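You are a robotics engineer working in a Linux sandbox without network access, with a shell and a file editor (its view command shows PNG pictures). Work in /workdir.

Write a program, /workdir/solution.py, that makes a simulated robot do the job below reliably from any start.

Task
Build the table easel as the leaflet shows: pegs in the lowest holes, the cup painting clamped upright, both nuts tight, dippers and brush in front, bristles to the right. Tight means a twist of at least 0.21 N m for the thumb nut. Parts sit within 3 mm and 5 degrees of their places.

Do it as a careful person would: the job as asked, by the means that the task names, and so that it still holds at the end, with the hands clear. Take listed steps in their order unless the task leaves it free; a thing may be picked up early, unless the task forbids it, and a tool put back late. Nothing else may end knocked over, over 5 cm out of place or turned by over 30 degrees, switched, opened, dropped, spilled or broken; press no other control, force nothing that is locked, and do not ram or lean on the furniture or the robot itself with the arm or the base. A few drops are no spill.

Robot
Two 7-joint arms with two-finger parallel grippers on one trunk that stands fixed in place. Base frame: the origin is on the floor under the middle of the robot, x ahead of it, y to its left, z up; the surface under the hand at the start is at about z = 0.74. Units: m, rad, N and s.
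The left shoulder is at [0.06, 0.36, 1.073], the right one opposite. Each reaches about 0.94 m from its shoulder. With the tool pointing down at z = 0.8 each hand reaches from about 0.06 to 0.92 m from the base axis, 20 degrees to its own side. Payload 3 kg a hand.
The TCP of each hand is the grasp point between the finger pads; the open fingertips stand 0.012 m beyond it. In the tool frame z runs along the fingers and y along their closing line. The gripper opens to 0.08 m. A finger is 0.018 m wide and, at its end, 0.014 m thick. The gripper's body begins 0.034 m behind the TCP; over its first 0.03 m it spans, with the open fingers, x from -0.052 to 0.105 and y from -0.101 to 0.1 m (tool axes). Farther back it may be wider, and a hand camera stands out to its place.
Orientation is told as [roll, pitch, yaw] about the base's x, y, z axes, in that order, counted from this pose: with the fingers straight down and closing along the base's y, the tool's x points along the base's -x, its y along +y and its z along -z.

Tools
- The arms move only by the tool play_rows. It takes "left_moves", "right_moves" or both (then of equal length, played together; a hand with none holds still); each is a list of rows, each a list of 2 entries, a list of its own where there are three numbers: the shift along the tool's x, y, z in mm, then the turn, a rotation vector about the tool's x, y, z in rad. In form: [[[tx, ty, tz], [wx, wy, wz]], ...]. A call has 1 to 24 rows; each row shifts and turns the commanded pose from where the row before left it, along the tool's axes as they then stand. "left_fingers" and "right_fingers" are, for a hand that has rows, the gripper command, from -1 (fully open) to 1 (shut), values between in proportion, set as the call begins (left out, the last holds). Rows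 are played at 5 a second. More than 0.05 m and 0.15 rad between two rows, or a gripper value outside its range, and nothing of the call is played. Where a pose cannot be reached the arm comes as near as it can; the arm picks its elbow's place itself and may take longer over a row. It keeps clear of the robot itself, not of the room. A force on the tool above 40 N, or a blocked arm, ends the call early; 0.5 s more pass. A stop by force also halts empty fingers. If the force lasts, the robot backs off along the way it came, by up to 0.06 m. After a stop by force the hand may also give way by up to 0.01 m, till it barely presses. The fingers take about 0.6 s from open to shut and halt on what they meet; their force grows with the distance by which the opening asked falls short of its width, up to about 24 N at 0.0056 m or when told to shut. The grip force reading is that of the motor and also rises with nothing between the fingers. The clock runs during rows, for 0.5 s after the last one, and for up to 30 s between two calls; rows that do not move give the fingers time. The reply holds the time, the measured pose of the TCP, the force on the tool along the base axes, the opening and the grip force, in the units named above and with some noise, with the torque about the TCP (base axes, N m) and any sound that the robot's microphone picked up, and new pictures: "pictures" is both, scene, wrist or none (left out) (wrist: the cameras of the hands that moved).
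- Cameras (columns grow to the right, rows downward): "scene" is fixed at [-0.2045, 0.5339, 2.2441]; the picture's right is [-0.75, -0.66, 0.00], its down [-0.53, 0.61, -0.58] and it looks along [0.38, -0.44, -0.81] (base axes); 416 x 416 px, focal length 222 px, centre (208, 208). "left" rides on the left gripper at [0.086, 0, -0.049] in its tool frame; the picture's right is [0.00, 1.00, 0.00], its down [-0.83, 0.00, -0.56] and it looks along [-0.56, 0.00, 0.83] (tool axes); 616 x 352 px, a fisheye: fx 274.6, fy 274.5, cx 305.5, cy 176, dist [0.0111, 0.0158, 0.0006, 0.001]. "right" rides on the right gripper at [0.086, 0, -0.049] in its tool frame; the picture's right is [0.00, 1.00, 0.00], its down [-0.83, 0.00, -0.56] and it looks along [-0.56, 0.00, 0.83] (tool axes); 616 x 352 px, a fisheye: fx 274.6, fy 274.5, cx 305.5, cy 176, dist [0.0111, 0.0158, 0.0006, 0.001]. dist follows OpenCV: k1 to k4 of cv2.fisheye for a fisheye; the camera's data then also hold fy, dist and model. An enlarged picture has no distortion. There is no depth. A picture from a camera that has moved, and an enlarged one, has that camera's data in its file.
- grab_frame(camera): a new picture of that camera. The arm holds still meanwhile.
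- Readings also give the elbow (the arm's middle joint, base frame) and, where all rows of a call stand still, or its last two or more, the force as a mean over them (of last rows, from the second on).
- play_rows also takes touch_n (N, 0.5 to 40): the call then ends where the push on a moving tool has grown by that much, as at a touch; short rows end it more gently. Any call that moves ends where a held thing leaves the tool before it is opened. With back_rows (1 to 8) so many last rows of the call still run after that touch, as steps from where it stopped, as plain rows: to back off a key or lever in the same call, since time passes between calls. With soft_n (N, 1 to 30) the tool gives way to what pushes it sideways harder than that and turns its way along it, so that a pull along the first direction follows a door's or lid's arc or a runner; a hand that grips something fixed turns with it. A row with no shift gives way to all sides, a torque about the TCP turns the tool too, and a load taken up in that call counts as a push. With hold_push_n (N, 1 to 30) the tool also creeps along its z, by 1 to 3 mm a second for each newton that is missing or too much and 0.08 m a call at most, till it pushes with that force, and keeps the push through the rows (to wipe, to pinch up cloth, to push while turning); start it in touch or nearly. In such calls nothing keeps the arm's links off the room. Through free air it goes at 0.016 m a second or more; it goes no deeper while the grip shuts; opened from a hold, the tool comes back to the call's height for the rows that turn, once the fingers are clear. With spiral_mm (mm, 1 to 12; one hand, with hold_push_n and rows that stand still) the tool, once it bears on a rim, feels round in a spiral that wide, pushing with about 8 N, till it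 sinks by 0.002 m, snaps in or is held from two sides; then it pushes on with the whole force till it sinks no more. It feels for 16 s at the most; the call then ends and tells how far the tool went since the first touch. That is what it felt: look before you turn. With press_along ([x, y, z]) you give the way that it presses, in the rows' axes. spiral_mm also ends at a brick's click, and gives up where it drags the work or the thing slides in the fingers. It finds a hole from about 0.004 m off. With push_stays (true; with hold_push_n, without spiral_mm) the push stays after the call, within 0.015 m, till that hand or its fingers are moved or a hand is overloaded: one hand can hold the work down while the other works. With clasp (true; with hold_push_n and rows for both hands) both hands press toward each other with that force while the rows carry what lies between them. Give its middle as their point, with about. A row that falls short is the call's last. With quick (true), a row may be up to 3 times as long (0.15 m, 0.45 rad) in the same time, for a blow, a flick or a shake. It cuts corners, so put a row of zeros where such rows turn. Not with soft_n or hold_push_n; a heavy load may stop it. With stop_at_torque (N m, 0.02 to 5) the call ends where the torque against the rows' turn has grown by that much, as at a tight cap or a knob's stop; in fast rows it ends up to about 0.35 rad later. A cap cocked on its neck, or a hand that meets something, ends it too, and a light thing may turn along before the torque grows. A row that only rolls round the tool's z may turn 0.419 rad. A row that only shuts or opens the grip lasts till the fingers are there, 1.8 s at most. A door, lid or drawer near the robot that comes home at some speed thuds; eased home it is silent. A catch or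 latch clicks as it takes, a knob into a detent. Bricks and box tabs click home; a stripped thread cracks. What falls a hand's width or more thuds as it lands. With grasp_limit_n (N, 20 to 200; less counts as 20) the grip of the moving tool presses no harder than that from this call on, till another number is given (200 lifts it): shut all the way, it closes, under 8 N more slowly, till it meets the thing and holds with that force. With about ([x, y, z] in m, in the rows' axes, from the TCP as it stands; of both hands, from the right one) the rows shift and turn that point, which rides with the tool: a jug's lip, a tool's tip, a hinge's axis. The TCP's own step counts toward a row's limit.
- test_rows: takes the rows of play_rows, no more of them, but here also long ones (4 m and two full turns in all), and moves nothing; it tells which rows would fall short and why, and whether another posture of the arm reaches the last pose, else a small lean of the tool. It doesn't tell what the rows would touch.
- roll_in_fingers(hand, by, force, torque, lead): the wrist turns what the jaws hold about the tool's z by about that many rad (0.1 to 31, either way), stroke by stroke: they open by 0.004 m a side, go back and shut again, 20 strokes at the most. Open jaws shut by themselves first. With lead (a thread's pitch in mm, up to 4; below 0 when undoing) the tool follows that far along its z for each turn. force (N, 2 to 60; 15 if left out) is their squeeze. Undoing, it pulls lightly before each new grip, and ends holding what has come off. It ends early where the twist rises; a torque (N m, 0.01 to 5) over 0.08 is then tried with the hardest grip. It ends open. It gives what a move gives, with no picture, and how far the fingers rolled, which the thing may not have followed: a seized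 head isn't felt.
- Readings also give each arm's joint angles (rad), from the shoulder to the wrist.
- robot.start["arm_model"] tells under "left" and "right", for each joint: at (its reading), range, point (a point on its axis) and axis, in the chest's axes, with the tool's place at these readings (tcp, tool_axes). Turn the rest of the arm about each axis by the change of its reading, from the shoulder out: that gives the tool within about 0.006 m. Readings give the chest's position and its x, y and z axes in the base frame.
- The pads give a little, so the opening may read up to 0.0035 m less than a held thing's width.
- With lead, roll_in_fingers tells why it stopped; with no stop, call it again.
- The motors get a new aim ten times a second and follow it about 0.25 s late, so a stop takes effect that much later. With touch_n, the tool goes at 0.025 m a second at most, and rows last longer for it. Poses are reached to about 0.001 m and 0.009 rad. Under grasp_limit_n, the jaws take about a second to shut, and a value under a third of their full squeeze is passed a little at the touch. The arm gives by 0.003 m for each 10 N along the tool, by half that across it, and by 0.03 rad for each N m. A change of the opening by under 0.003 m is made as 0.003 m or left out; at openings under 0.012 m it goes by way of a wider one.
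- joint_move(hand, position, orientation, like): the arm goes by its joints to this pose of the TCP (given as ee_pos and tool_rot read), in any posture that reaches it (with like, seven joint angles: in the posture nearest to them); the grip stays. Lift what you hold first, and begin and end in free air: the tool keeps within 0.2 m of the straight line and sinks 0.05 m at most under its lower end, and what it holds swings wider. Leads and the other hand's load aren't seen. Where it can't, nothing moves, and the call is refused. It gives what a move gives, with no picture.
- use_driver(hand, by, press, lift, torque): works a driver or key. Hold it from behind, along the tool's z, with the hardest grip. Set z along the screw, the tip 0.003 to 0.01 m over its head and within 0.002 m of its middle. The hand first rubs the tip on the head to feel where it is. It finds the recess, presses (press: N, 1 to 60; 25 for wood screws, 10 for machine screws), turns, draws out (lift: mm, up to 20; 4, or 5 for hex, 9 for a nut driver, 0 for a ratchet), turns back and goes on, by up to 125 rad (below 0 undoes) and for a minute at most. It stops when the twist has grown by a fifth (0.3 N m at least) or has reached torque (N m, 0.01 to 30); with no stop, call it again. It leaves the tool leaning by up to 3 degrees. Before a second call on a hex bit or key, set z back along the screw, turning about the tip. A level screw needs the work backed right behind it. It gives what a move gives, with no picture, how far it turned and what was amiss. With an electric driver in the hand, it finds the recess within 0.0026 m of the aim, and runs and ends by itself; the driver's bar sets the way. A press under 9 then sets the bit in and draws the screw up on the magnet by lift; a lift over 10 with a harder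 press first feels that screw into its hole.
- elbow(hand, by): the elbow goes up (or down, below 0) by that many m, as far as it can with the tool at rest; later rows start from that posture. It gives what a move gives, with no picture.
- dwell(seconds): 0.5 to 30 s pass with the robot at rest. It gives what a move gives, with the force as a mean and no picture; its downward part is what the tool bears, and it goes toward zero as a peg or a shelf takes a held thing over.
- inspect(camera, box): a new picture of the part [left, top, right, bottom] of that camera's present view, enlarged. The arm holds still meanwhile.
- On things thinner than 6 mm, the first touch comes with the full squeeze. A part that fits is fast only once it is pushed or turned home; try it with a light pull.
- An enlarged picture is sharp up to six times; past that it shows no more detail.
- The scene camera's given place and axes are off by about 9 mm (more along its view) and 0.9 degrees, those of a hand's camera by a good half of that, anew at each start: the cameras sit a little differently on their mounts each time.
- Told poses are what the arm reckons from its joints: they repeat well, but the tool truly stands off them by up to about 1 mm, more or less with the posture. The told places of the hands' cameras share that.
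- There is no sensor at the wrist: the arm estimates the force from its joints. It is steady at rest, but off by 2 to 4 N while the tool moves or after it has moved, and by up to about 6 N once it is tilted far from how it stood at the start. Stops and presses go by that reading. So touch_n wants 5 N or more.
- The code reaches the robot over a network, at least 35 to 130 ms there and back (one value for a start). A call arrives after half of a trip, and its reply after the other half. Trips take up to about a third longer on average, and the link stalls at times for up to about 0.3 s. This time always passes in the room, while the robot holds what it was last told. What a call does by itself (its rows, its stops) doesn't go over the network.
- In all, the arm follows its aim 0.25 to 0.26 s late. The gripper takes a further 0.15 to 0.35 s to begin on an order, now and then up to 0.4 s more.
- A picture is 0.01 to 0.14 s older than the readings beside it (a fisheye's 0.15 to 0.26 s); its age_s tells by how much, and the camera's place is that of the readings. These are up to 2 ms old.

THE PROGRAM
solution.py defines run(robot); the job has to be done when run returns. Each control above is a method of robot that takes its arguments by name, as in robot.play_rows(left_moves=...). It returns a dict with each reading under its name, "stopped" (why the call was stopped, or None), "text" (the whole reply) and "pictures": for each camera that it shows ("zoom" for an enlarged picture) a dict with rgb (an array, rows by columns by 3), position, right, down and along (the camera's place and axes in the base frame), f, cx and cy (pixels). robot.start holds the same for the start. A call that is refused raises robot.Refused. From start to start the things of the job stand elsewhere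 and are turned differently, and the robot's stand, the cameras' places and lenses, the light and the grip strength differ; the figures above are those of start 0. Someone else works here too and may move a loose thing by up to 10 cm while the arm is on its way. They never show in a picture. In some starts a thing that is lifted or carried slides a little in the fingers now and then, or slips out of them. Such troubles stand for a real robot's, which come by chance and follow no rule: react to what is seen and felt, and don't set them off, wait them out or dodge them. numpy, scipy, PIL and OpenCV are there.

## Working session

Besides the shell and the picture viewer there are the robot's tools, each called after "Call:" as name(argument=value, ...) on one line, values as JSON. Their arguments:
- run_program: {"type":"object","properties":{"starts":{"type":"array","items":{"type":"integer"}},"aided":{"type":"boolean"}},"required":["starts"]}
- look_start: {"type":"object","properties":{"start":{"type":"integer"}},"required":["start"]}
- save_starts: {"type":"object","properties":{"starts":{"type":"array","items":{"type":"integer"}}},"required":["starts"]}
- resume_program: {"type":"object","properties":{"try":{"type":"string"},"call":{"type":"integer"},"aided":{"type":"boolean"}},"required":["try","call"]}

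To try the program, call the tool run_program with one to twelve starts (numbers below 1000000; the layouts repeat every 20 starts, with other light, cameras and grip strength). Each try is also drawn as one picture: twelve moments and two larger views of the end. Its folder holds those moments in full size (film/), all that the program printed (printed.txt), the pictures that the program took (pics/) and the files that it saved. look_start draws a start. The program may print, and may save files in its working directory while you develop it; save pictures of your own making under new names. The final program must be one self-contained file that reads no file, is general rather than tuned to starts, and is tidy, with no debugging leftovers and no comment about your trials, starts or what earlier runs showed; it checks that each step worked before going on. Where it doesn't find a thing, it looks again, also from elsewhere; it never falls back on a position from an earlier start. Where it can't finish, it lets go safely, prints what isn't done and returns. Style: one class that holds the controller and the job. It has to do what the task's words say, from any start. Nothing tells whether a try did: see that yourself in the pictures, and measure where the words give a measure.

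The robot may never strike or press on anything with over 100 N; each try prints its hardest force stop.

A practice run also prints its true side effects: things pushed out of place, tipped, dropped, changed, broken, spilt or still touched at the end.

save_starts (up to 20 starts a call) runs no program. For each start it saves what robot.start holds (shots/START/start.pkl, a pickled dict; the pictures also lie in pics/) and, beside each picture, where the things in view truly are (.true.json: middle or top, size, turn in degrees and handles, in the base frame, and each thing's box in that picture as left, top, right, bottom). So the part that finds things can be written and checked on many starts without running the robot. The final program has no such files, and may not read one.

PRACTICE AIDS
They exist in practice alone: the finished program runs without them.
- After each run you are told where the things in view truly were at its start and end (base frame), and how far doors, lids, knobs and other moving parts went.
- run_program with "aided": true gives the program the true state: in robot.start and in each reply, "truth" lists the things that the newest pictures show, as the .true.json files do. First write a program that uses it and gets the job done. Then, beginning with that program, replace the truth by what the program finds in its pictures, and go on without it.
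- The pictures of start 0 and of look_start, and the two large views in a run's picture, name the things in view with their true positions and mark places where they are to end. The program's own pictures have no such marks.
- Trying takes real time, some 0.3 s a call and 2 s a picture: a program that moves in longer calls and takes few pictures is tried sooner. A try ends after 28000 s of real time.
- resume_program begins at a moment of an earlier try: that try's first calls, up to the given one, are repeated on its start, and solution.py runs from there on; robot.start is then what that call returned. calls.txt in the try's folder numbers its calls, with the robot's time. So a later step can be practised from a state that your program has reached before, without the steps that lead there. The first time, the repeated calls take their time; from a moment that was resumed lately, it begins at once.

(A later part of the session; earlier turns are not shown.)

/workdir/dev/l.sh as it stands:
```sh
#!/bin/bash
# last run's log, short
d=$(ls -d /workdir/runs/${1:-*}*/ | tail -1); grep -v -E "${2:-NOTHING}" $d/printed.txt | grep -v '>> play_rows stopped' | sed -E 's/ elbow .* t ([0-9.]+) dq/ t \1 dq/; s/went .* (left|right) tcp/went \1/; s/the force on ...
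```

Call:
resume_program(try="023_start3", call=180)

```text
start 3: the program ran to its end; ended at 435 s after 54 calls; force stops 0; side effects: none; picture: runs/025_start3/film.png
truly, at the start (base frame, m): easel foot middle [0.693, -0.003, 0.771], turned 88.0 degrees; easel upright middle [0.889, 0.367, 0.877], turned -91.0 degrees; ledge peg middle [0.808, -0.192, 0.768], turned -91.0 degrees; thick washer middle [0.806, -0.322, 0.763], turned -91.0 degrees; small steel dipper middle [0.721, -0.321, 0.767], turned -91.0 degrees; easel upright middle [0.887, 0.267, 0.877], turned -91.0 degrees; ledge peg middle [0.807, -0.252, 0.768], turned -91.0 degrees; thick washer middle [0.806, -0.382, 0.763], turned -91.0 degrees; small steel dipper middle [0.721, -0.381, 0.767], turned -91.0 degrees; dark easel ledge middle [0.599, 0.353, 0.76], turned -87.0 degrees; small cup painting middle [0.891, -0.293, 0.817], turned -91.0 degrees; easel clamp bar middle [0.745, 0.331, 0.761], turned 85.0 degrees; easel head rail middle [0.821, 0.303, 0.758], turned -91.0 degrees; black study brush middle [0.642, -0.28, 0.768], turned -91.0 degrees; thumb nut middle [0.706, -0.18, 0.76], turned 99.0 degrees; thumb nut middle [0.708, -0.258, 0.76], turned -137.0 degrees
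truly, at the end (base frame, m): easel foot middle [0.68, -0.001, 0.771], turned -61.0 degrees; easel upright middle [0.662, 0.103, 0.878], turned 119.0 degrees; ledge peg middle [0.752, -0.075, 0.801], turned -62.0 degrees; thick washer middle [0.806, -0.322, 0.763], turned -91.0 degrees; small steel dipper middle [0.721, -0.321, 0.767], turned -91.0 degrees; easel upright middle [0.758, -0.072, 0.878], turned -61.0 degrees; ledge peg middle [0.657, 0.1, 0.801], turned -62.0 degrees; thick washer middle [0.806, -0.382, 0.763], turned -91.0 degrees; small steel dipper middle [0.721, -0.381, 0.767], turned -91.0 degrees; dark easel ledge middle [0.701, 0.01, 0.818], turned -61.0 degrees; small cup painting middle [0.693, 0.004, 0.876], turned -61.0 degrees; easel clamp bar middle [0.745, 0.331, 0.761], turned 85.0 degrees; easel head rail middle [0.821, 0.303, 0.758], turned -91.0 degrees; black study brush middle [0.642, -0.28, 0.768], turned -91.0 degrees; thumb nut middle [0.706, -0.18, 0.76], turned 99.0 degrees; thumb nut middle [0.708, -0.258, 0.76], turned -137.0 degrees
3.5
[214] PUT painting
[216]    went [(686, 57, 1020), (460, 360, 1103)] left tcp [ 460.  360. 1103.] tw 45 lean 0.00 elbow [ -13.  361. 1391.] side 1 q [ 0.01 -0.48 -0.01  2.47 -0.    1.15  0.  ] t 407.5 dq 0.01
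[219]    went [(730, -307, 1020), (634, -30, 1020)] right tcp [694.   6. 985.] tw -134 lean 0.18 elbow [ 291. -244. 1272.] side -2 q [0.45 0.66 0.04 1.34 0.18 1.15 1.48] t 414.3 dq 0.01
[220]    play right {} to [694.62   4.96 969.69] err [0.08 1.34 0.91] [-1.34  1.82 -4.96] F [ 0.1 -0.3  0.8] w 3.2
[221]    fit v40 PAINTING score 0.98 n 171 change [-0.74 -1.91 -1.25 -0.88 -0.32 -0.21]
[221]    fit v40 LEDGE score 0.88 n 172 change [-0.24  0.61 -0.26  0.07 -0.02  0.27]
[221]    obs painting [696.03   6.08 840.62] [-0.71 -0.77 28.81]
[221]    obs ledge [700.61   9.55 808.38] [ 0.01 -0.5  28.96]
[221]    gap [1.87 3.35 2.73] off [ 0.59 -0.81 18.29]
[224]    went [(390, 360, 1103), (430, 52, 938)] left tcp [483.   8. 937.] tw 88 lean 0.51 elbow [  49.  172. 1340.] side -128 q [-1.07 -0.52  1.78  2.49 -0.56  0.04  1.43] t 422.5 dq 1.82
[225]    fit v41 PAINTING score 0.77 n 215 change [-2.16  4.28 -1.92  0.95  0.44  0.18]
[225]    fit v41 LEDGE score 0.78 n 527 change [ 2.22  1.56 -2.96  0.22 -0.53 -0.55]
[225]    obs painting [694.89   7.78 840.23] [-0.07 -0.76 28.74]
[225]    obs ledge [700.29  10.45 808.16] [ 0.19 -1.03 28.88]
[225]    gap [0.33 0.3  0.34] off [ 0.57  0.38 18.17]
[226]    play right {} to [694.05   4.81 968.41] err [-0.15 -0.61 -0.51] [-4.32 -0.42  1.36] F [-0.1  2.1  1.9] w 3.2
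[227]    slide right {} by [-0.28  0.45 -3.5 ] left [ 0.52 -0.45 -0.5 ] F [-0.1  1.9  1.8] w 3.2
[228]    slide right {'touch_n': 6} by [ 0.65 -0.35 -9.5 ] left [ 0.25 -0.65 -0.5 ] F [-0.4  2.2  0.4] w 3.2
[229]    slide right {'touch_n': 7.0} by [ 0.35 -0.57 -7.6 ] left [-0.35  0.83  0.9 ] F [0.6 1.7 0.7] w 3.2
[230]    fingers right 20 20.299999999999997 0.1 F [0.5 1.5 1.1]
[231]    slide right {} by [-0.97  0.4  38.  ] left [ 0.13  0.1  -0.  ] F [-1.4  2.   1. ] w 20.3
[232]    went [(693, 4, 985), (695, 8, 994)] right tcp [695.   9. 994.] tw -130 lean 0.33 elbow [ 302. -255. 1266.] side -6 q [0.38 0.68 0.1  1.28 0.29 1.21 1.4 ] t 433.7 dq 0.03
[233]    fingers right 80.0 79.5 0.0 F [-1.3  0.2  0.3]
[234]    fit v42 PAINTING score 0.62 n 182 change [ 0.48 -4.3  -7.28  0.82 -3.26  0.17]
[234]    obs painting [696.4    3.65 815.46] [ 1.09 -3.73 28.94]
[234]   off seat [-0.56 -4.05 -6.57  0.9  -2.7   0.09]
[234] === STATE painting robot time 435.3 real 130
```

```bash
cd /workdir; dev/l.sh
```

```text
[181]    went left [ 581.  433. 1034.] tw -35 lean 0.15 t 334.7 dq 0.05
[182]    detect [0.8  0.59 0.41 0.4  0.39 0.36]
[182]    fit v34 LEDGE score 0.62 n 596 change [-0.58  0.21 -0.78  0.26  1.24 -0.07]
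[182]    fit v34 LEDGE score 0.56 n 596 change [-0.02  6.73 -4.03 -4.12 -0.46  0.1 ]
[182] found ledge [569.22 352.04 740.  ] [ 0.    0.   -5.49]
[182] TAKE ledge left 24.5 [566.54 324.17 765.5 ] [  0.    -0.   -95.49] opening 66
[183]    went left [566. 324. 820.] tw -46 lean 0.00 t 337.9 dq 0.01
[184]    fit v35 LEDGE score 0.87 n 352 change [-1.42 -0.48  0.78 -0.16  0.03  0.04]
[184]    obs ledge [567.95 351.62 740.21] [-0.13 -0.02 -5.44]
[185]    play left {'left_fingers': -0.6499999999999999} to [565.29 323.87 795.78] err [ 0.41 -0.07  0.22] [-2.04 -6.76  0.06] F [1.9 0.3 1.3] w 65.5
[186]    play left {'touch_n': 7} to [565.29 323.8  765.78] err [ 0.31 -0.    0.72] [-0.04 -6.76  0.07] F [-0.1  0.1  0.6] w 65.5
[187]    fingers left 0 53.699999999999996 23.4 F [-0.5 -0.1  1.1]
[188]    play left {} to [565.29 323.8  795.78] err [ 0.01 -0.3   0.12] [-2.04 -7.76  0.06] F [ 1.2 -1.2 -0.9] w 53.7
[188] PUT ledge
[189]    went right [ 460. -360. 1103.] tw -45 lean 0.00 t 348.3 dq 0.0
[191]    went left [ 714.  -12. 1051.] tw 13 lean 0.01 t 354.2 dq 0.04
[192]    play left {} to [ 714.02  -12.18 1036.85] err [-0.12  0.28  0.45] [-2.73 -2.87 -3.93] F [-0.1 -1.6 -0.7] w 53.7
[192]    gap [3.35 3.64 4.17] off [ -0.01   0.23 201.37]
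[193]    went right [ 561. -132. 1108.] tw -25 lean 0.29 t 357.7 dq 0.02
[194]    fit v36 LEDGE score 0.84 n 520 change [ 1.82  2.95  2.53  0.08 -0.21  0.84]
[194]    fit v36 UPRIGHT score 0.68 n 240 change [-1.49  1.93 -1.59  0.46 -0.04 -0.46]
[194]    fit v36 UPRIGHT score 0.79 n 326 change [ 0.64  0.26  2.13  0.09 -0.47  0.06]
[194]    obs ledge [ 699.71   14.32 1013.34] [-0.72 -0.18 29.19]
[194]    obs right upright [757.27 -72.64 757.01] [-0.25 -0.41 28.9 ]
[194]    obs left upright [664.29 104.23 757.72] [-0.49 -0.05 29.15]
[194]    gap [1.77 1.7  0.79] off [  1.59   2.14 204.03]
[197]    went right [ 764. -187. 1108.] tw 60 lean 0.65 t 364.6 dq 0.16
[198]    fit v37 LEDGE score 0.84 n 458 change [-0.33  1.    0.05  0.39 -0.31  0.11]
[198]    fit v37 UPRIGHT score 0.85 n 91 change [ 1.61 -1.36 -0.08  0.21  0.27  0.14]
[198]    fit v37 UPRIGHT score 0.85 n 207 change [-2.3  -0.66  2.62  0.33 -0.3   0.14]
[198]    obs ledge [ 699.64   14.08 1013.14] [-0.21 -0.03 29.13]
[198]    obs right upright [758.3  -71.83 756.42] [-0.17  0.23 28.9 ]
[198]    obs left upright [663.23 103.32 758.24] [-0.28 -0.28 29.14]
[198]    gap [0.36 0.61 0.55] off [  0.59   2.96 203.83]
[199]    play left {} to [ 714.89  -15.2  1032.59] err [-0.29 -0.1   0.61] [-0.14  0.29 -1.61] F [ 0.  -1.1 -0.4] w 53.7
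[200]    slide left {} by [ 0.35  0.08 -4.62] left [ 0.15  0.08 -0.22] F [ 1.  -1.3 -0.1] w 53.7
[201]    slide left {'touch_n': 6} by [ 0.17  0.06 -9.22] left [-0.53 -0.34 -0.02] F [ 0.8 -1.5  0.5] w 53.7
[203]    STOP stopped in row 24 (left hand): touch
[203]    slide left {'touch_n': 7.0} by [  -0.1    -0.94 -190.12] left [ 0.7   0.56 -4.22] F [ 1.9 -0.1  2.3] w 53.7
[204]    fingers left 66 65.8 0.0 F [ 2.1 -1.   1.6]
[205]    slide left {} by [  0.16   1.23 215.86] left [ 0.26 -0.07  0.56] F [-0.4 -0.6  0.8] w 65.8
[206]    went left [686.  57. 980.] tw 12 lean 0.03 t 388.5 dq 0.05
[207]    fingers left 80.0 79.8 0.1 F [ 1.4 -0.9  0.4]
[208]    fit v38 LEDGE score 0.79 n 366 change [ 0.   -1.43 -1.9   0.17 -0.82 -0.32]
[208]    obs ledge [700.73   9.19 808.39] [-0.01 -0.49 28.82]
[208]   off seat [-0.93 -1.05 -0.94  0.22 -0.47 -0.22]
[208] === STATE ledge robot time 389.7 real 74
[208] TAKE painting right 12.9 [ 891.63 -292.23  879.73] [ 16.    10.   -90.27] opening 20
[209]    went right [ 876. -302.  932.] tw -140 lean 0.16 t 395.5 dq 0.03
[210]    fit v39 PAINTING score 0.90 n 269 change [-2.58 -2.59 -0.13  0.15 -0.14  0.18]
[210]    obs painting [ 890.87 -293.5   751.97] [ 0.2  -0.2  -0.08]
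[211]    play right {'right_fingers': 0.5} to [ 880.68 -299.88  908.05] err [ 0.32  0.08 -0.05] [ 1.16 -0.73  1.96] F [-0.4  1.9  2.2] w 19.8
[212]    play right {'touch_n': 7} to [ 889.05 -294.78  879.7 ] err [-0.55  0.08  0.9 ] [ 1.16 -0.73  1.96] F [-2.4  1.8  1.7] w 19.8
[213]    fingers right 0 6.3 23.2 F [-3.5  1.9  1. ]
[214]    play right {} to [ 889.05 -294.78  911.7 ] err [0.15 0.18 1.  ] [ 1.16 -0.73  1.96] F [-1.2  1.8 -0.7] w 3.5
[214] PUT painting
[216]    went left [ 460.  360. 1103.] tw 45 lean 0.00 t 407.5 dq 0.01
[219]    went right [694.   6. 985.] tw -134 lean 0.18 t 414.3 dq 0.01
[220]    play right {} to [694.62   4.96 969.69] err [0.08 1.34 0.91] [-1.34  1.82 -4.96] F [ 0.1 -0.3  0.8] w 3.2
[221]    fit v40 PAINTING score 0.98 n 171 change [-0.74 -1.91 -1.25 -0.88 -0.32 -0.21]
[221]    fit v40 LEDGE score 0.88 n 172 change [-0.24  0.61 -0.26  0.07 -0.02  0.27]
[221]    obs painting [696.03   6.08 840.62] [-0.71 -0.77 28.81]
[221]    obs ledge [700.61   9.55 808.38] [ 0.01 -0.5  28.96]
[221]    gap [1.87 3.35 2.73] off [ 0.59 -0.81 18.29]
[224]    went left [483.   8. 937.] tw 88 lean 0.51 t 422.5 dq 1.82
[225]    fit v41 PAINTING score 0.77 n 215 change [-2.16  4.28 -1.92  0.95  0.44  0.18]
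[225]    fit v41 LEDGE score 0.78 n 527 change [ 2.22  1.56 -2.96  0.22 -0.53 -0.55]
[225]    obs painting [694.89   7.78 840.23] [-0.07 -0.76 28.74]
[225]    obs ledge [700.29  10.45 808.16] [ 0.19 -1.03 28.88]
[225]    gap [0.33 0.3  0.34] off [ 0.57  0.38 18.17]
[226]    play right {} to [694.05   4.81 968.41] err [-0.15 -0.61 -0.51] [-4.32 -0.42  1.36] F [-0.1  2.1  1.9] w 3.2
[227]    slide right {} by [-0.28  0.45 -3.5 ] left [ 0.52 -0.45 -0.5 ] F [-0.1  1.9  1.8] w 3.2
[228]    slide right {'touch_n': 6} by [ 0.65 -0.35 -9.5 ] left [ 0.25 -0.65 -0.5 ] F [-0.4  2.2  0.4] w 3.2
[229]    slide right {'touch_n': 7.0} by [ 0.35 -0.57 -7.6 ] left [-0.35  0.83  0.9 ] F [0.6 1.7 0.7] w 3.2
[230]    fingers right 20 20.299999999999997 0.1 F [0.5 1.5 1.1]
[231]    slide right {} by [-0.97  0.4  38.  ] left [ 0.13  0.1  -0.  ] F [-1.4  2.   1. ] w 20.3
[232]    went right [695.   9. 994.] tw -130 lean 0.33 t 433.7 dq 0.03
[233]    fingers right 80.0 79.5 0.0 F [-1.3  0.2  0.3]
[234]    fit v42 PAINTING score 0.62 n 182 change [ 0.48 -4.3  -7.28  0.82 -3.26  0.17]
[234]    obs painting [696.4    3.65 815.46] [ 1.09 -3.73 28.94]
[234]   off seat [-0.56 -4.05 -6.57  0.9  -2.7   0.09]
[234] === STATE painting robot time 435.3 real 130
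```

```bash
cd /workdir; python3 dev/v.py 025 '[35,36,37,38,41,42]' 3 660
```

```text
(no output)
```

View /tmp/a.png

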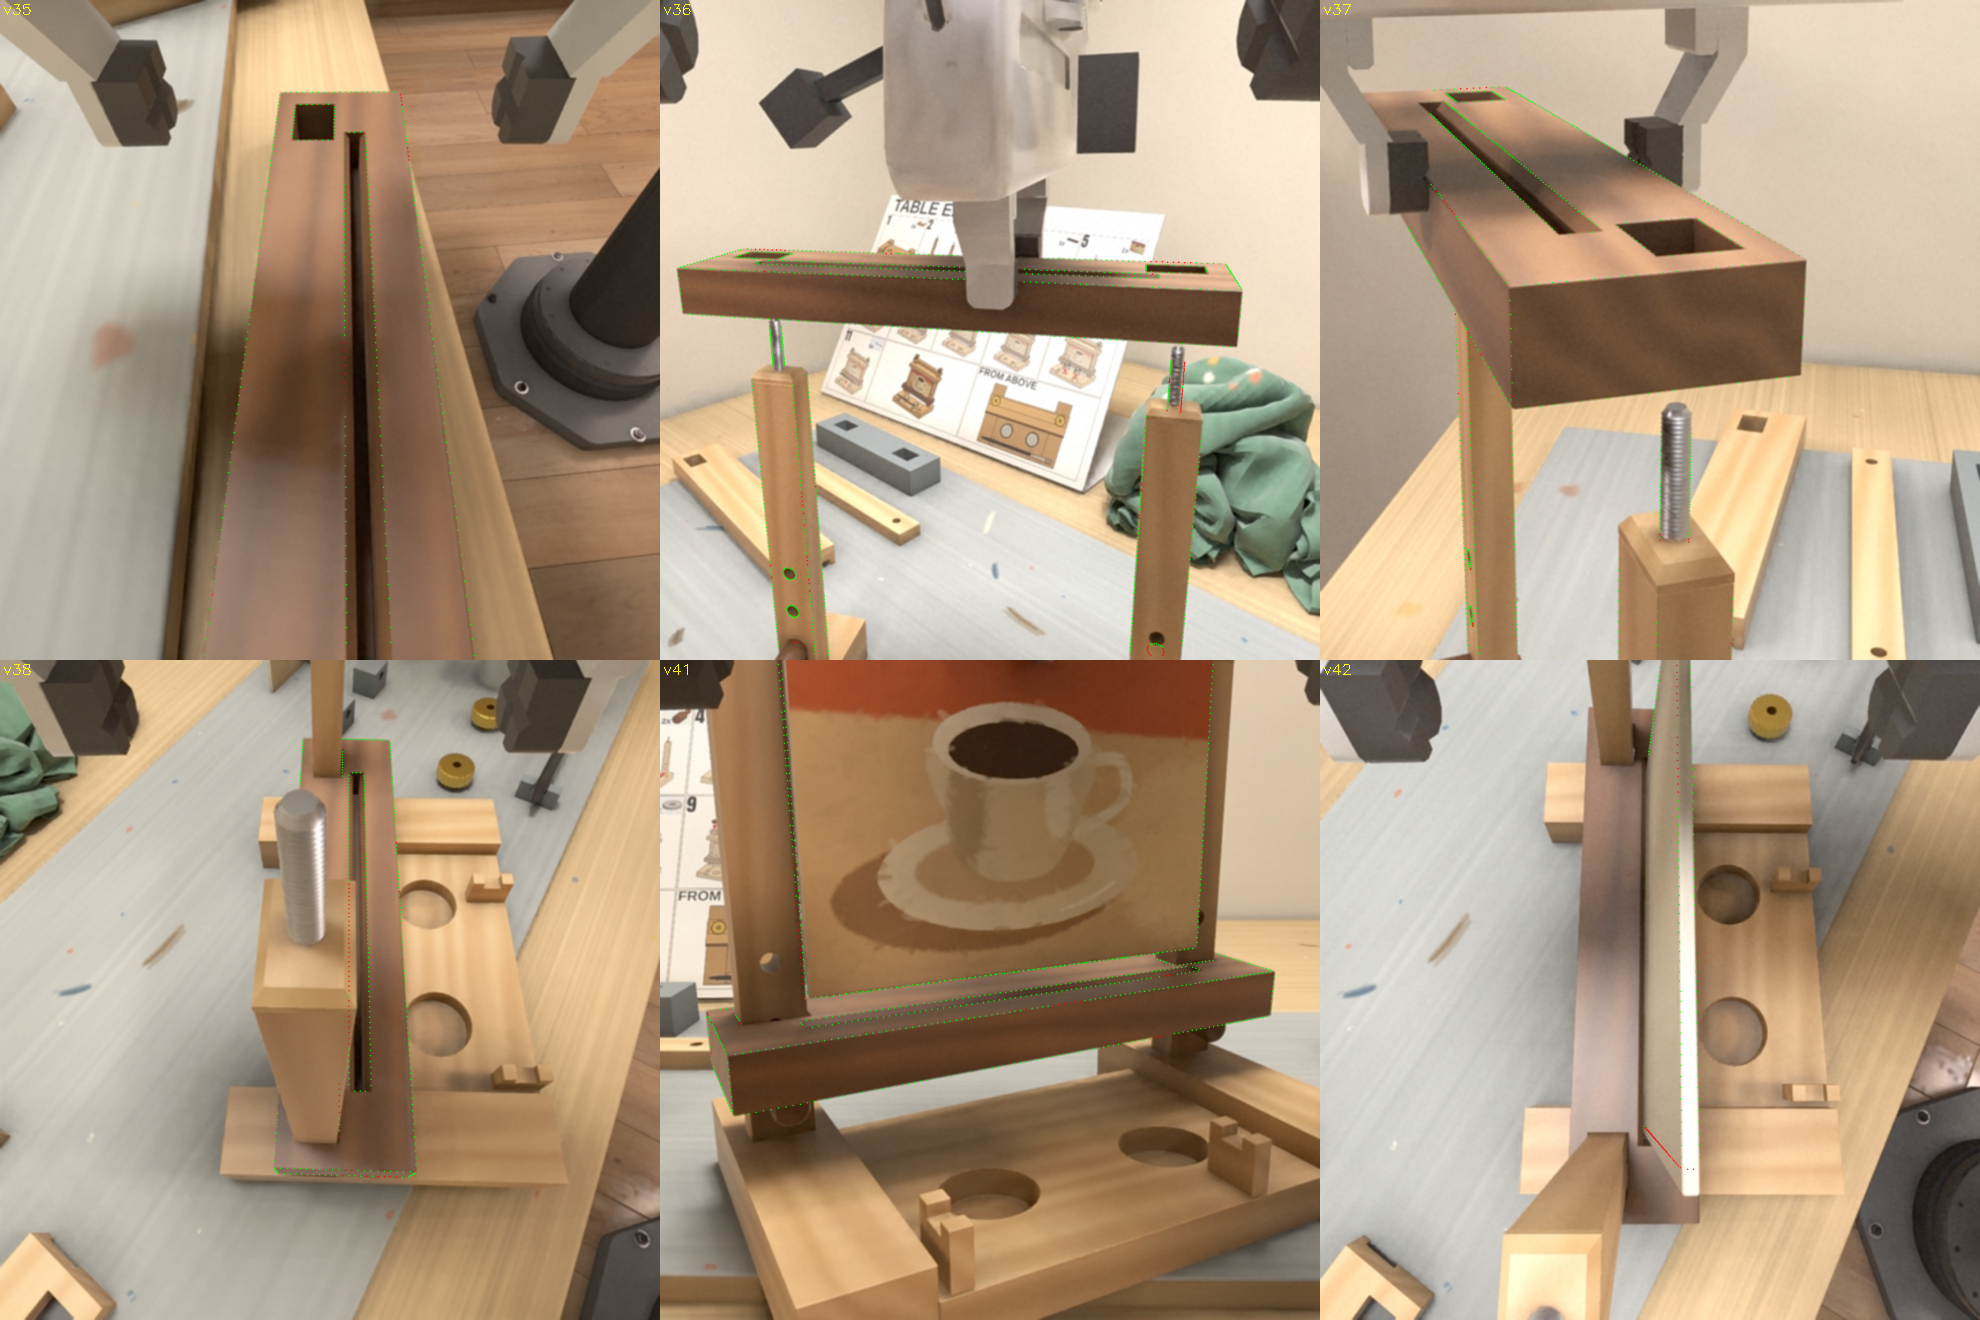

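```bash
cd /workdir; ls; wc -l src/*.py dev/*.py; cat src/10_geometry.py src/20_parts.py
```

```text
dev
pics
runs
shots
solution.py
src
start0
   175 src/10_geometry.py
    83 src/20_parts.py
   120 src/30_vision.py
    46 src/31_search.py
   134 src/35_arm.py
    87 src/37_kinds.py
   418 src/50_builder.py
    81 src/60_plan.py
   127 src/62_handle.py
    16 dev/e1.py
    30 dev/e2.py
    16 dev/e3.py
    25 dev/e4.py
    23 dev/e5.py
    52 dev/fake.py
    17 dev/hand.py
   113 dev/meas.py
    35 dev/off.py
    18 dev/sheet.py
    98 dev/tail.py
    24 dev/v.py
     2 dev/x.py
    61 dev/xlib.py
  1801 total
import functools
import itertools
import time
from types import SimpleNamespace as Record

import cv2
import numpy as np
from scipy.linalg import block_diag
from scipy.ndimage import maximum_filter1d
from scipy.optimize import least_squares
from scipy.spatial.transform import Rotation

X, Y, Z = np.eye(3)


# ---------------------------------------------------------------- poses (4 x 4, mm)

def frame(position=(0, 0, 0), turn=(0, 0, 0)):
    """A pose from a position and a rotation vector or matrix."""
    pose = np.eye(4)
    pose[:3, :3] = turn if np.ndim(turn) == 2 else Rotation.from_rotvec(turn).as_matrix()
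    pose[:3, 3] = position
    return pose


def shift(x=0.0, y=0.0, z=0.0):
    return frame((x, y, z))


def spin(axis, degrees):
    return frame(turn=axis * np.radians(degrees))


def nudge(six):
    return frame(six[:3], six[3:])


def as_six(pose):
    return np.r_[pose[:3, 3], Rotation.from_matrix(pose[:3, :3]).as_rotvec()]


def inverse(pose):
    return frame(-pose[:3, :3].T @ pose[:3, 3], pose[:3, :3].T)


def adjoint(pose):
    """Turns a small motion in the pose's axes into the same motion in its parent's."""
    turn = pose[:3, :3]
    return np.block([[turn, np.cross(pose[:3, 3], turn.T).T], [np.zeros((3, 3)), turn]])


def carry(pose, points):
    return np.asarray(points, float) @ pose[:3, :3].T + pose[:3, 3]


def moved(pose, by):
    """The pose shifted along the base axes."""
    return frame(by) @ pose


def unit(vectors):
    return vectors / (np.linalg.norm(vectors, axis=-1, keepdims=True) + 1e-12)


def heading(pose):
    """Yaw in degrees, read from the pose's y axis."""
    return np.degrees(np.arctan2(-pose[0, 1], pose[1, 1]))


def levelled(pose, height):
    return shift(*pose[:2, 3], height) @ spin(Z, heading(pose))


def angle(a, b):
    return np.degrees(np.arccos(np.clip(unit(a) @ unit(b), -1, 1)))


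def wrapped(degrees):
    return (degrees + 180) % 360 - 180


def sizes(mm, degrees):
    return np.r_[np.broadcast_to(mm, 3), np.radians(np.broadcast_to(degrees, 3))]


def spread(mm, degrees, axes=np.eye(4)):
    """The covariance of a pose that errs by so much along and about the given axes (its own if left out)."""
    root = adjoint(axes) * sizes(mm, degrees)
    return root @ root.T


# ---------------------------------------------------------------- shapes

def box(x0, x1, y0, y1, z0, z1):
    return np.sort(np.array([[x0, y0, z0], [x1, y1, z1]], float), axis=0)


def corners(block):
    return np.array(list(itertools.product(*block.T)))


def around(points, margin):
    return (points[:, None] + margin * np.vstack([np.eye(3), -np.eye(3)])).reshape(-1, 3)


def within(points, blocks):
    blocks = np.reshape(blocks, (-1, 2, 3))
    return ((points[:, None] > blocks[:, 0]) & (points[:, None] < blocks[:, 1])).all(2).any(1)


def hidden(points, eye, blocks):
    """Which points have one of the blocks between them and the eye."""
    ray = eye - points
    ray = np.where(np.abs(ray) < 1e-9, 1e-9, ray)[:, None]
    a, b = (blocks[:, 0] + 0.1 - points[:, None]) / ray, (blocks[:, 1] - 0.1 - points[:, None]) / ray
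    enter, leave = np.minimum(a, b).max(2), np.maximum(a, b).min(2)
    return ((leave > np.maximum(enter, 0)) & (enter < 1)).any(1)


def line(start, end, step, normals=((0, 0, 0), (0, 0, 0))):
    """Edge samples: rows of point, tangent and the normals of the two faces that meet there."""
    start, end = np.array(start, float), np.array(end, float)
    count = max(2, int(np.linalg.norm(end - start) / step))
    points = np.linspace(start, end, count + 2)[1:-1]
    return np.stack(np.broadcast_arrays(points, unit(end - start), *np.array(normals, float)), 1)


def ring(centre, radius, face, wall=False, count=40):
    """Samples of a circle that is seen from the side `face`; with `wall` also from outside."""
    face = np.array(face, float)
    turn = np.linspace(0, 2 * np.pi, count, endpoint=False)[:, None]
    out = np.cos(turn) * np.roll(face, 1) + np.sin(turn) * np.roll(face, 2)
    return np.stack(np.broadcast_arrays(centre + radius * out, np.cross(face, out), face,
                                        out if wall else face), 1)


def block_edges(blocks, cuts=(), step=2.5):
    """Samples of the creases of a body made of blocks with blocks cut out of it."""
    samples = []
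    for block, axis, i, j in itertools.product([*blocks, *cuts], range(3), (0, 1), (0, 1)):
        ends = block.copy()
        ends[:, (axis + 1) % 3], ends[:, (axis + 2) % 3] = block[i, (axis + 1) % 3], block[j, (axis + 2) % 3]
        samples.append(line(*ends, step))
    samples = np.vstack(samples)
    filled = 0
    for a, b in itertools.product((-0.05, 0.05), repeat=2):
        probe = samples[:, 0] + a * np.roll(samples[:, 1], 1, 1) + b * np.roll(samples[:, 1], 2, 1)
        filled = filled + (within(probe, blocks) & ~within(probe, cuts))
    return samples[filled % 2 == 1]


def shape(blocks, edges, rods=(), opaque=None):
    """blocks: room taken; edges: samples; rods: (start, end, radius), seen by their outlines;
    opaque: the blocks that hide the shape's own edges."""
    blocks = np.reshape(blocks, (-1, 2, 3))
    bounds = np.array([blocks[:, 0].min(0), blocks[:, 1].max(0)])
    return Record(blocks=blocks, edges=np.vstack(edges), rods=list(rods), bounds=bounds,
                  opaque=blocks if opaque is None else np.reshape(opaque, (-1, 2, 3)))


def seen_edges(model, eye):
    """Points and tangents of the model's edges that can be seen from the eye (model axes)."""
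    edges = model.edges
    facing = np.einsum('nij,nj->ni', edges[:, 2:], unit(eye - edges[:, 0]))
    edges = [edges[(facing.max(1) > 0.05) | ~edges[:, 2].any(1)]]
    for start, end, radius in model.rods:
        along = unit(np.subtract(end, start))
        towards = eye - start - along * ((eye - start) @ along)
        near = min(radius / np.linalg.norm(towards), 1)
        for side in (-1, 1):
            out = radius * (unit(towards) * near + side * np.cross(along, unit(towards)) * np.sqrt(1 - near ** 2))
            edges.append(line(start + out, end + out, max(0.7, np.linalg.norm(np.subtract(end, start)) / 40)))
    edges = np.vstack(edges)
    edges = edges[~hidden(edges[:, 0], eye, model.opaque)]
    return edges[:, 0], edges[:, 1]
# ---------------------------------------------------------------- the kit
# Part axes are the easel's: x to the back, y to the left, z up, origin under the middle.

def post(radius, z0, z1):
    return box(-radius, radius, -radius, radius, z0, z1)


def make_foot():
    blocks = [box(-80, 80, 80, 120, 0, 30), box(-80, 80, -80, -120, 0, 30), box(-80, 50, -80, 80, 0, 18),
              box(-79, -55, 68, 76, 18, 39), box(-79, -55, -49, -41, 18, 39)]
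    cuts = [box(26.75, 43.25, side * 87.75, side * 112.25, 4, 30) for side in (1, -1)]
    cuts += [box(-72.3, -61.7, y - 4, y + 4, 34, 39) for y in (72, -45)]
    return shape(blocks, [block_edges(blocks, cuts)] + [ring((-30, y, 18), 18.9, Z) for y in (40, -40)])


def make_upright():
    shaft, tip = box(-7.8, 7.8, -11.8, 11.8, 1.5, 212), box(-6.5, 6.5, -10.5, 10.5, 0, 1.5)
    sides, end = block_edges([shaft]), block_edges([tip], step=1.5)
    holes = [ring((8 * side, 0, z), 3.9, side * X, count=24) for side in (1, -1) for z in (45, 70, 95)]
    return shape([box(-8, 8, -12, 12, 0, 215), post(3, 215, 243)], [sides[sides[:, 1, 2] > 0.5], end[end[:, 0, 2] == 0], *holes],
                 rods=[(216 * Z, 241 * Z, 2.9)], opaque=[shaft, tip])


def make_bar(width, height, holes_at, groove):
    body = box(-width / 2, width / 2, -122, 122, 0, height)
    holes = [box(holes_at - 8.55, holes_at + 8.55, side * 87.45, side * 112.55, 0, height) for side in (1, -1)]
    return shape([body], [block_edges([body], holes + [groove])])


def make_rail():
    body = box(-12, 12, -118, 118, 0, 12)
    holes = [ring((0, y, 6 + 6 * side), 3.5, side * Z, count=24) for y in (100, -100) for side in (1, -1)]
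    return shape([body], [block_edges([body]), *holes])


def make_painting():
    body = box(-2, 2, -90, 90, 0, 130)
    return shape([body], [block_edges([body])])


def make_peg():
    return shape([box(-18, 0, -7, 7, -7, 7), box(0, 20, -3.5, 3.5, -3.5, 3.5)],
                 [ring((-18, 0, 0), 6, -X), ring((0, 0, 0), 7, X, True), ring((20, 0, 0), 2.4, X, True, 16)],
                 rods=[(-17 * X, -0.5 * X, 7), (0.5 * X, 18.5 * X, 3.5)],
                 opaque=[box(-18, 0, -5, 5, -5, 5), box(-17, -1, -6.6, 6.6, -2, 2), box(-17, -1, -2, 2, -6.6, 6.6)])


def make_washer():
    return shape([post(11, 0, 3)], [ring(3 * Z, 11, Z, True, 60), ring(0 * Z, 11, -Z, True, 60),
                                    ring(3 * Z, 3.6, Z, count=20)], opaque=[])


def make_nut():
    return shape([post(14, 6, 16), post(8, 0, 6)],
                 [ring(16 * Z, 13, Z, True, 60), ring(6 * Z, 13.6, -Z, True, 60), ring(16 * Z, 3.4, Z, count=20)],
                 rods=[(7 * Z, 15 * Z, 13.8)], opaque=[])


def make_dipper():
    return shape([post(18, 0, 30)], [ring(30 * Z, 18, Z, True, 60), ring(30 * Z, 16.5, Z, count=60),
                                     ring(0 * Z, 18, -Z, True, 60)], rods=[(Z, 29 * Z, 18)], opaque=[])


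def make_brush():
    ends = [line((-5, -110, 0), (5, -110, 0), 1), line((-4, -52, 4), (4, -52, 4), 1),
            line((-5, -94, 2), (5, -94, 2), 1), line((-2, 110, 0), (2, 110, 0), 1)]
    return shape([box(-5.5, 5.5, -110, 110, -4.5, 4.5)], ends, opaque=[],
                 rods=[(-50 * Y, 20 * Y, 4.5), (20 * Y, 90 * Y, 4.5)])


def make_tray():
    """The mat and the holders on it; the origin lies on the mat under the painting."""
    mat = box(-285, 35, -130, 730, -12, 0)
    holders = [box(-14, 14, -35, 35, 0, 21.5), box(-30, 10, 530, 690, 0, 28),
               *(box(-85, -63, y - 12, y + 12, 0, 24) for y in (40, 100)),
               *(box(-265, -235, y - 4, y + 4, 0, 17) for y in (100, -30))]
    return shape([mat, *holders], [block_edges([mat], step=8), block_edges(holders)])


FOOT, UPRIGHT, PEG, PAINTING, RAIL = make_foot(), make_upright(), make_peg(), make_painting(), make_rail()
LEDGE = make_bar(54, 22, 11, box(-10.5, -1.5, -92.5, 92.5, 14, 22))
CLAMP = make_bar(49, 18, 8.5, box(-20, 0, -122, 122, 0, 5))
WASHER, NUT, DIPPER, BRUSH, TRAY = make_washer(), make_nut(), make_dipper(), make_brush(), make_tray()
```

```bash
cd /workdir; cat src/30_vision.py src/31_search.py
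```

```text
# ---------------------------------------------------------------- pictures

def project(view, points):
    """Pixels of points given in the camera's axes."""
    if view.dist is None:
        flat = points[..., :2] / np.maximum(points[..., 2:], 1e-3)
    else:
        radius = np.linalg.norm(points[..., :2], axis=-1, keepdims=True) + 1e-9
        off_axis = np.arctan2(radius, points[..., 2:])
        flat = points[..., :2] / radius * off_axis * np.polyval([*view.dist[::-1], 1], off_axis ** 2)
    return flat * view.f + view.centre


def in_picture(view, pixels, border=3):
    return ((pixels > border) & (pixels < np.array(view.image.shape[1::-1]) - 1 - border)).all(-1)


def sample(image, pixels):
    pixels = pixels.astype(np.float32)
    return cv2.remap(image, pixels[..., 0], pixels[..., 1], cv2.INTER_LINEAR, borderMode=cv2.BORDER_REPLICATE)


def outline(model, pose, view, cover):
    """The model's edges in a view: pixels, normals, how far a change of pose moves each, and their points.
    cover: (pose, blocks) of what may stand in front."""
    eye = view.camera[:3, 3]
    points, tangents = seen_edges(model, carry(inverse(pose), eye))
    to_camera = inverse(view.camera) @ pose
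    free = in_picture(view, project(view, carry(to_camera, points))) & (carry(to_camera, points)[:, 2] > 10)
    for place, blocks in [view.hand, *cover]:
        free &= ~hidden(carry(inverse(place) @ pose, points), carry(inverse(place), eye), blocks)
    points, tangents = points[free], tangents[free]
    pixels = project(view, carry(to_camera, points))

    def flow(motion):
        return (project(view, carry(to_camera, points + 1e-3 * motion)) - pixels) / 1e-3

    normals = unit(flow(tangents))[:, ::-1] * (1, -1)
    motions = [X, Y, Z] + [np.cross(axis, points) for axis in (X, Y, Z)]
    return pixels, normals, np.stack([(flow(motion) * normals).sum(1) for motion in motions], 1), points


def edge_profile(view, pixels, normals, reach):
    """Edge strength (0 to 1) at the crests along each normal, in half pixels from -reach to reach,
    and the exact offset of each crest."""
    steps = np.arange(-2 * reach - 2, 2 * reach + 3) / 2
    across = pixels[:, None] + normals[:, None] * steps[:, None]
    colour = np.mean([sample(view.image, across + k * (normals[:, None, ::-1] * (1, -1))) for k in (-2, -1, 0, 1, 2)], 0)
    slope = np.linalg.norm(colour[:, 2:] - colour[:, :-2], axis=2)
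    before, here, after = slope[:, :-2], slope[:, 1:-1], slope[:, 2:]
    crest = (here >= before) & (here > after) & (here > 0.45 * maximum_filter1d(here, 11, axis=1))
    offset = steps[2:-2] + 0.25 * (before - after) / np.minimum(before - 2 * here + after, -1e-6)
    return np.where(crest, here ** 2 / (here ** 2 + view.grain ** 2), 0), offset


def widened(strength, offset, width):
    """For each place along the normals: the support of the best crest nearby, and where that lies."""
    count = strength.shape[1]
    support, target = np.zeros_like(strength), np.zeros_like(strength)
    for k in range(-min(int(5 * width), count - 1), min(int(5 * width), count - 1) + 1):
        to, source = slice(max(0, -k), count - max(0, k)), slice(max(0, k), count - max(0, -k))
        value = strength[:, source] * np.exp(-0.5 * (k / 2 / width) ** 2)
        better = value > support[:, to]
        support[:, to][better], target[:, to][better] = value[better], offset[:, source][better]
    return support, target


def fit(model, guess, views, doubt, cover=(), search=True):
    """Lay the model on the edges in the views. guess and doubt (see spread) are the prior.
    Gives the pose, the share of its edges that were found, their points, and what they tell about
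    the change from the guess (as information and evidence)."""
    rng = np.random.default_rng(0)
    state, prior, root = np.zeros(6), np.linalg.inv(doubt), np.linalg.cholesky(doubt)
    for stage in range(0 if search else 2, 5):
        parts = [(view, *outline(model, guess @ nudge(state), view, cover)) for view in views]
        parts = [part for part in parts if len(part[1])]
        if sum(len(part[1]) for part in parts) < 12:
            return Record(pose=guess, score=0.0, points=[])
        if stage < 2:
            thin = max(1, sum(len(part[1]) for part in parts) // 300)
            parts = [(view, *(column[::thin] for column in rest)) for view, *rest in parts]
        gain = np.vstack([part[3] for part in parts])
        scatter = np.percentile(np.linalg.norm(gain @ root, axis=1), 80)
        reach = int(np.clip((2.5, 0.8, 0, 0, 0)[stage] * scatter, 5, 90))
        strength, offset = map(np.vstack, zip(*(edge_profile(*part[:3], reach) for part in parts)))
        rows = np.arange(len(gain))

        def look_up(tables, changes):
            place = np.rint(2 * (changes @ gain.T + reach)).astype(int)
            inside = (place >= 0) & (place <= 4 * reach)
            return [table[rows, np.clip(place, 0, 4 * reach)] * inside for table in tables]

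        def merit(support, changes):
            return look_up([support], changes)[0].mean(1) - 0.004 * ((state + changes) @ prior * (state + changes)).sum(1)

        changes, widths = np.zeros((1, 6)), [1.5, 1.0] if stage == 2 else [0.8]
        if stage < 2:
            widths = np.geomspace(max(1.5, reach / 10), 1.0, 4)
            changes = np.vstack([changes, rng.normal(size=(4000, 6)) @ root.T * (1.1, 0.35)[stage]])
        for width, keep in zip(widths, (150, 60, 20, 8)):
            support, target = widened(strength, offset, width)
            changes = changes[np.argsort(-merit(support, changes))[:keep]]
            for _ in range(3):
                weight, aim = look_up([support, target], changes)
                weight = weight / width ** 2
                information = np.einsum('hn,ni,nj->hij', weight, gain, gain, optimize=True) + prior
                changes = np.linalg.solve(information, ((weight * aim) @ gain - prior @ state)[..., None])[..., 0]
        best = np.argmax(merit(support, changes))
        state = state + changes[best]
    found = look_up([support], changes)[0][best]
    return Record(pose=guess @ nudge(state), score=found.mean(), points=np.vstack([part[4] for part in parts]),
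                  information=information[best] - prior, evidence=information[best] @ state)


def left_after(doubt, eyes, point):
    """What is left of the doubt (3 x 3) about a point once it has been seen from one of the eyes."""
    rays = (point - eyes)[..., None]
    square = (rays ** 2).sum(-2, keepdims=True)
    across = np.eye(3) - rays * rays.swapaxes(-1, -2) / square
    return np.linalg.inv(np.linalg.inv(doubt) + (1000 ** 2 * across + 70 ** 2 * np.eye(3)) / square)


def edge_maps(view, low, size, cell, height, slack):
    """Seen from above on a level at that height: where edges of each of 8 directions run."""
    grid = np.stack(np.broadcast_arrays(*np.meshgrid(*(low[i] + cell * np.arange(size[i]) for i in (0, 1)),
                                                     indexing='ij'), height), -1)
    pixels = project(view, carry(inverse(view.camera), grid))
    plan = cv2.GaussianBlur(sample(view.image, pixels), (0, 0), 0.7)
    dx, dy = np.gradient(plan, axis=(0, 1))
    cosine, sine = (dx * dx - dy * dy).sum(2), 2 * (dx * dy).sum(2)
    power = np.hypot(cosine, sine) + (0.6 * view.grain) ** 2
    seen, maps = in_picture(view, pixels), []
    for twice in np.arange(8) * np.pi / 4:
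        match = np.clip(-(cosine * np.cos(twice) + sine * np.sin(twice)) / power, 0, 1) ** 3
        match = cv2.dilate(match.astype(np.float32), np.ones((slack, slack)))
        maps.append(np.where(seen, match - 0.5 * cv2.blur(match, (15, 15)), 0.15).astype(np.float32))
    return maps


def search(model, rest, yaws, view, centre, reach, count=6):
    """Likely poses of a model that lies as `rest`, turned by one of the yaws, within reach (x, y) of centre."""
    radius = np.linalg.norm(carry(rest, corners(model.bounds))[:, :2], axis=1).max()
    cell = 2.0 if radius > 60 else 0.8
    rim, span = int(radius / cell) + 2, (np.broadcast_to(reach, 2) / cell).astype(int) * 2
    low, maps = centre[:2] - (span / 2 + rim) * cell, {}
    best, best_yaw = np.zeros(span // 2, np.float32), np.zeros(span // 2)
    for yaw in yaws:
        pose = spin(Z, yaw) @ rest
        points, tangents = seen_edges(model, carry(inverse(moved(pose, centre * (1, 1, 0))), view.camera[:3, 3]))
        points, tangents = carry(pose, points), tangents @ pose[:3, :3].T
        level = np.flatnonzero(np.abs(tangents[:, 2]) < 0.5)
        level = level[np.linspace(0, len(level) - 1, min(len(level), 160)).astype(int)]
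        total = np.zeros_like(best)
        for (x, y, z), tangent in zip(points[level], tangents[level]):
            layer = round(z / (2 * cell)) * 2 * cell
            if layer not in maps:
                maps[layer] = edge_maps(view, low, span + 2 * rim, cell, layer, 3)
            i, j = rim + round(x / cell), rim + round(y / cell)
            direction = round(np.arctan2(tangent[1], tangent[0]) * 8 / np.pi) % 8
            total += maps[layer][direction][i:i + span[0]:2, j:j + span[1]:2]
        total /= max(len(level), 1)
        best_yaw[total > best] = yaw
        best = np.maximum(best, total)
    peaks = np.argwhere(best == cv2.dilate(best, np.ones((5, 5))))
    peaks = peaks[np.argsort(-best[tuple(peaks.T)])[:count]]
    return [shift(*(low + (rim + 2 * peak) * cell)) @ spin(Z, best_yaw[tuple(peak)]) @ rest for peak in peaks]
```

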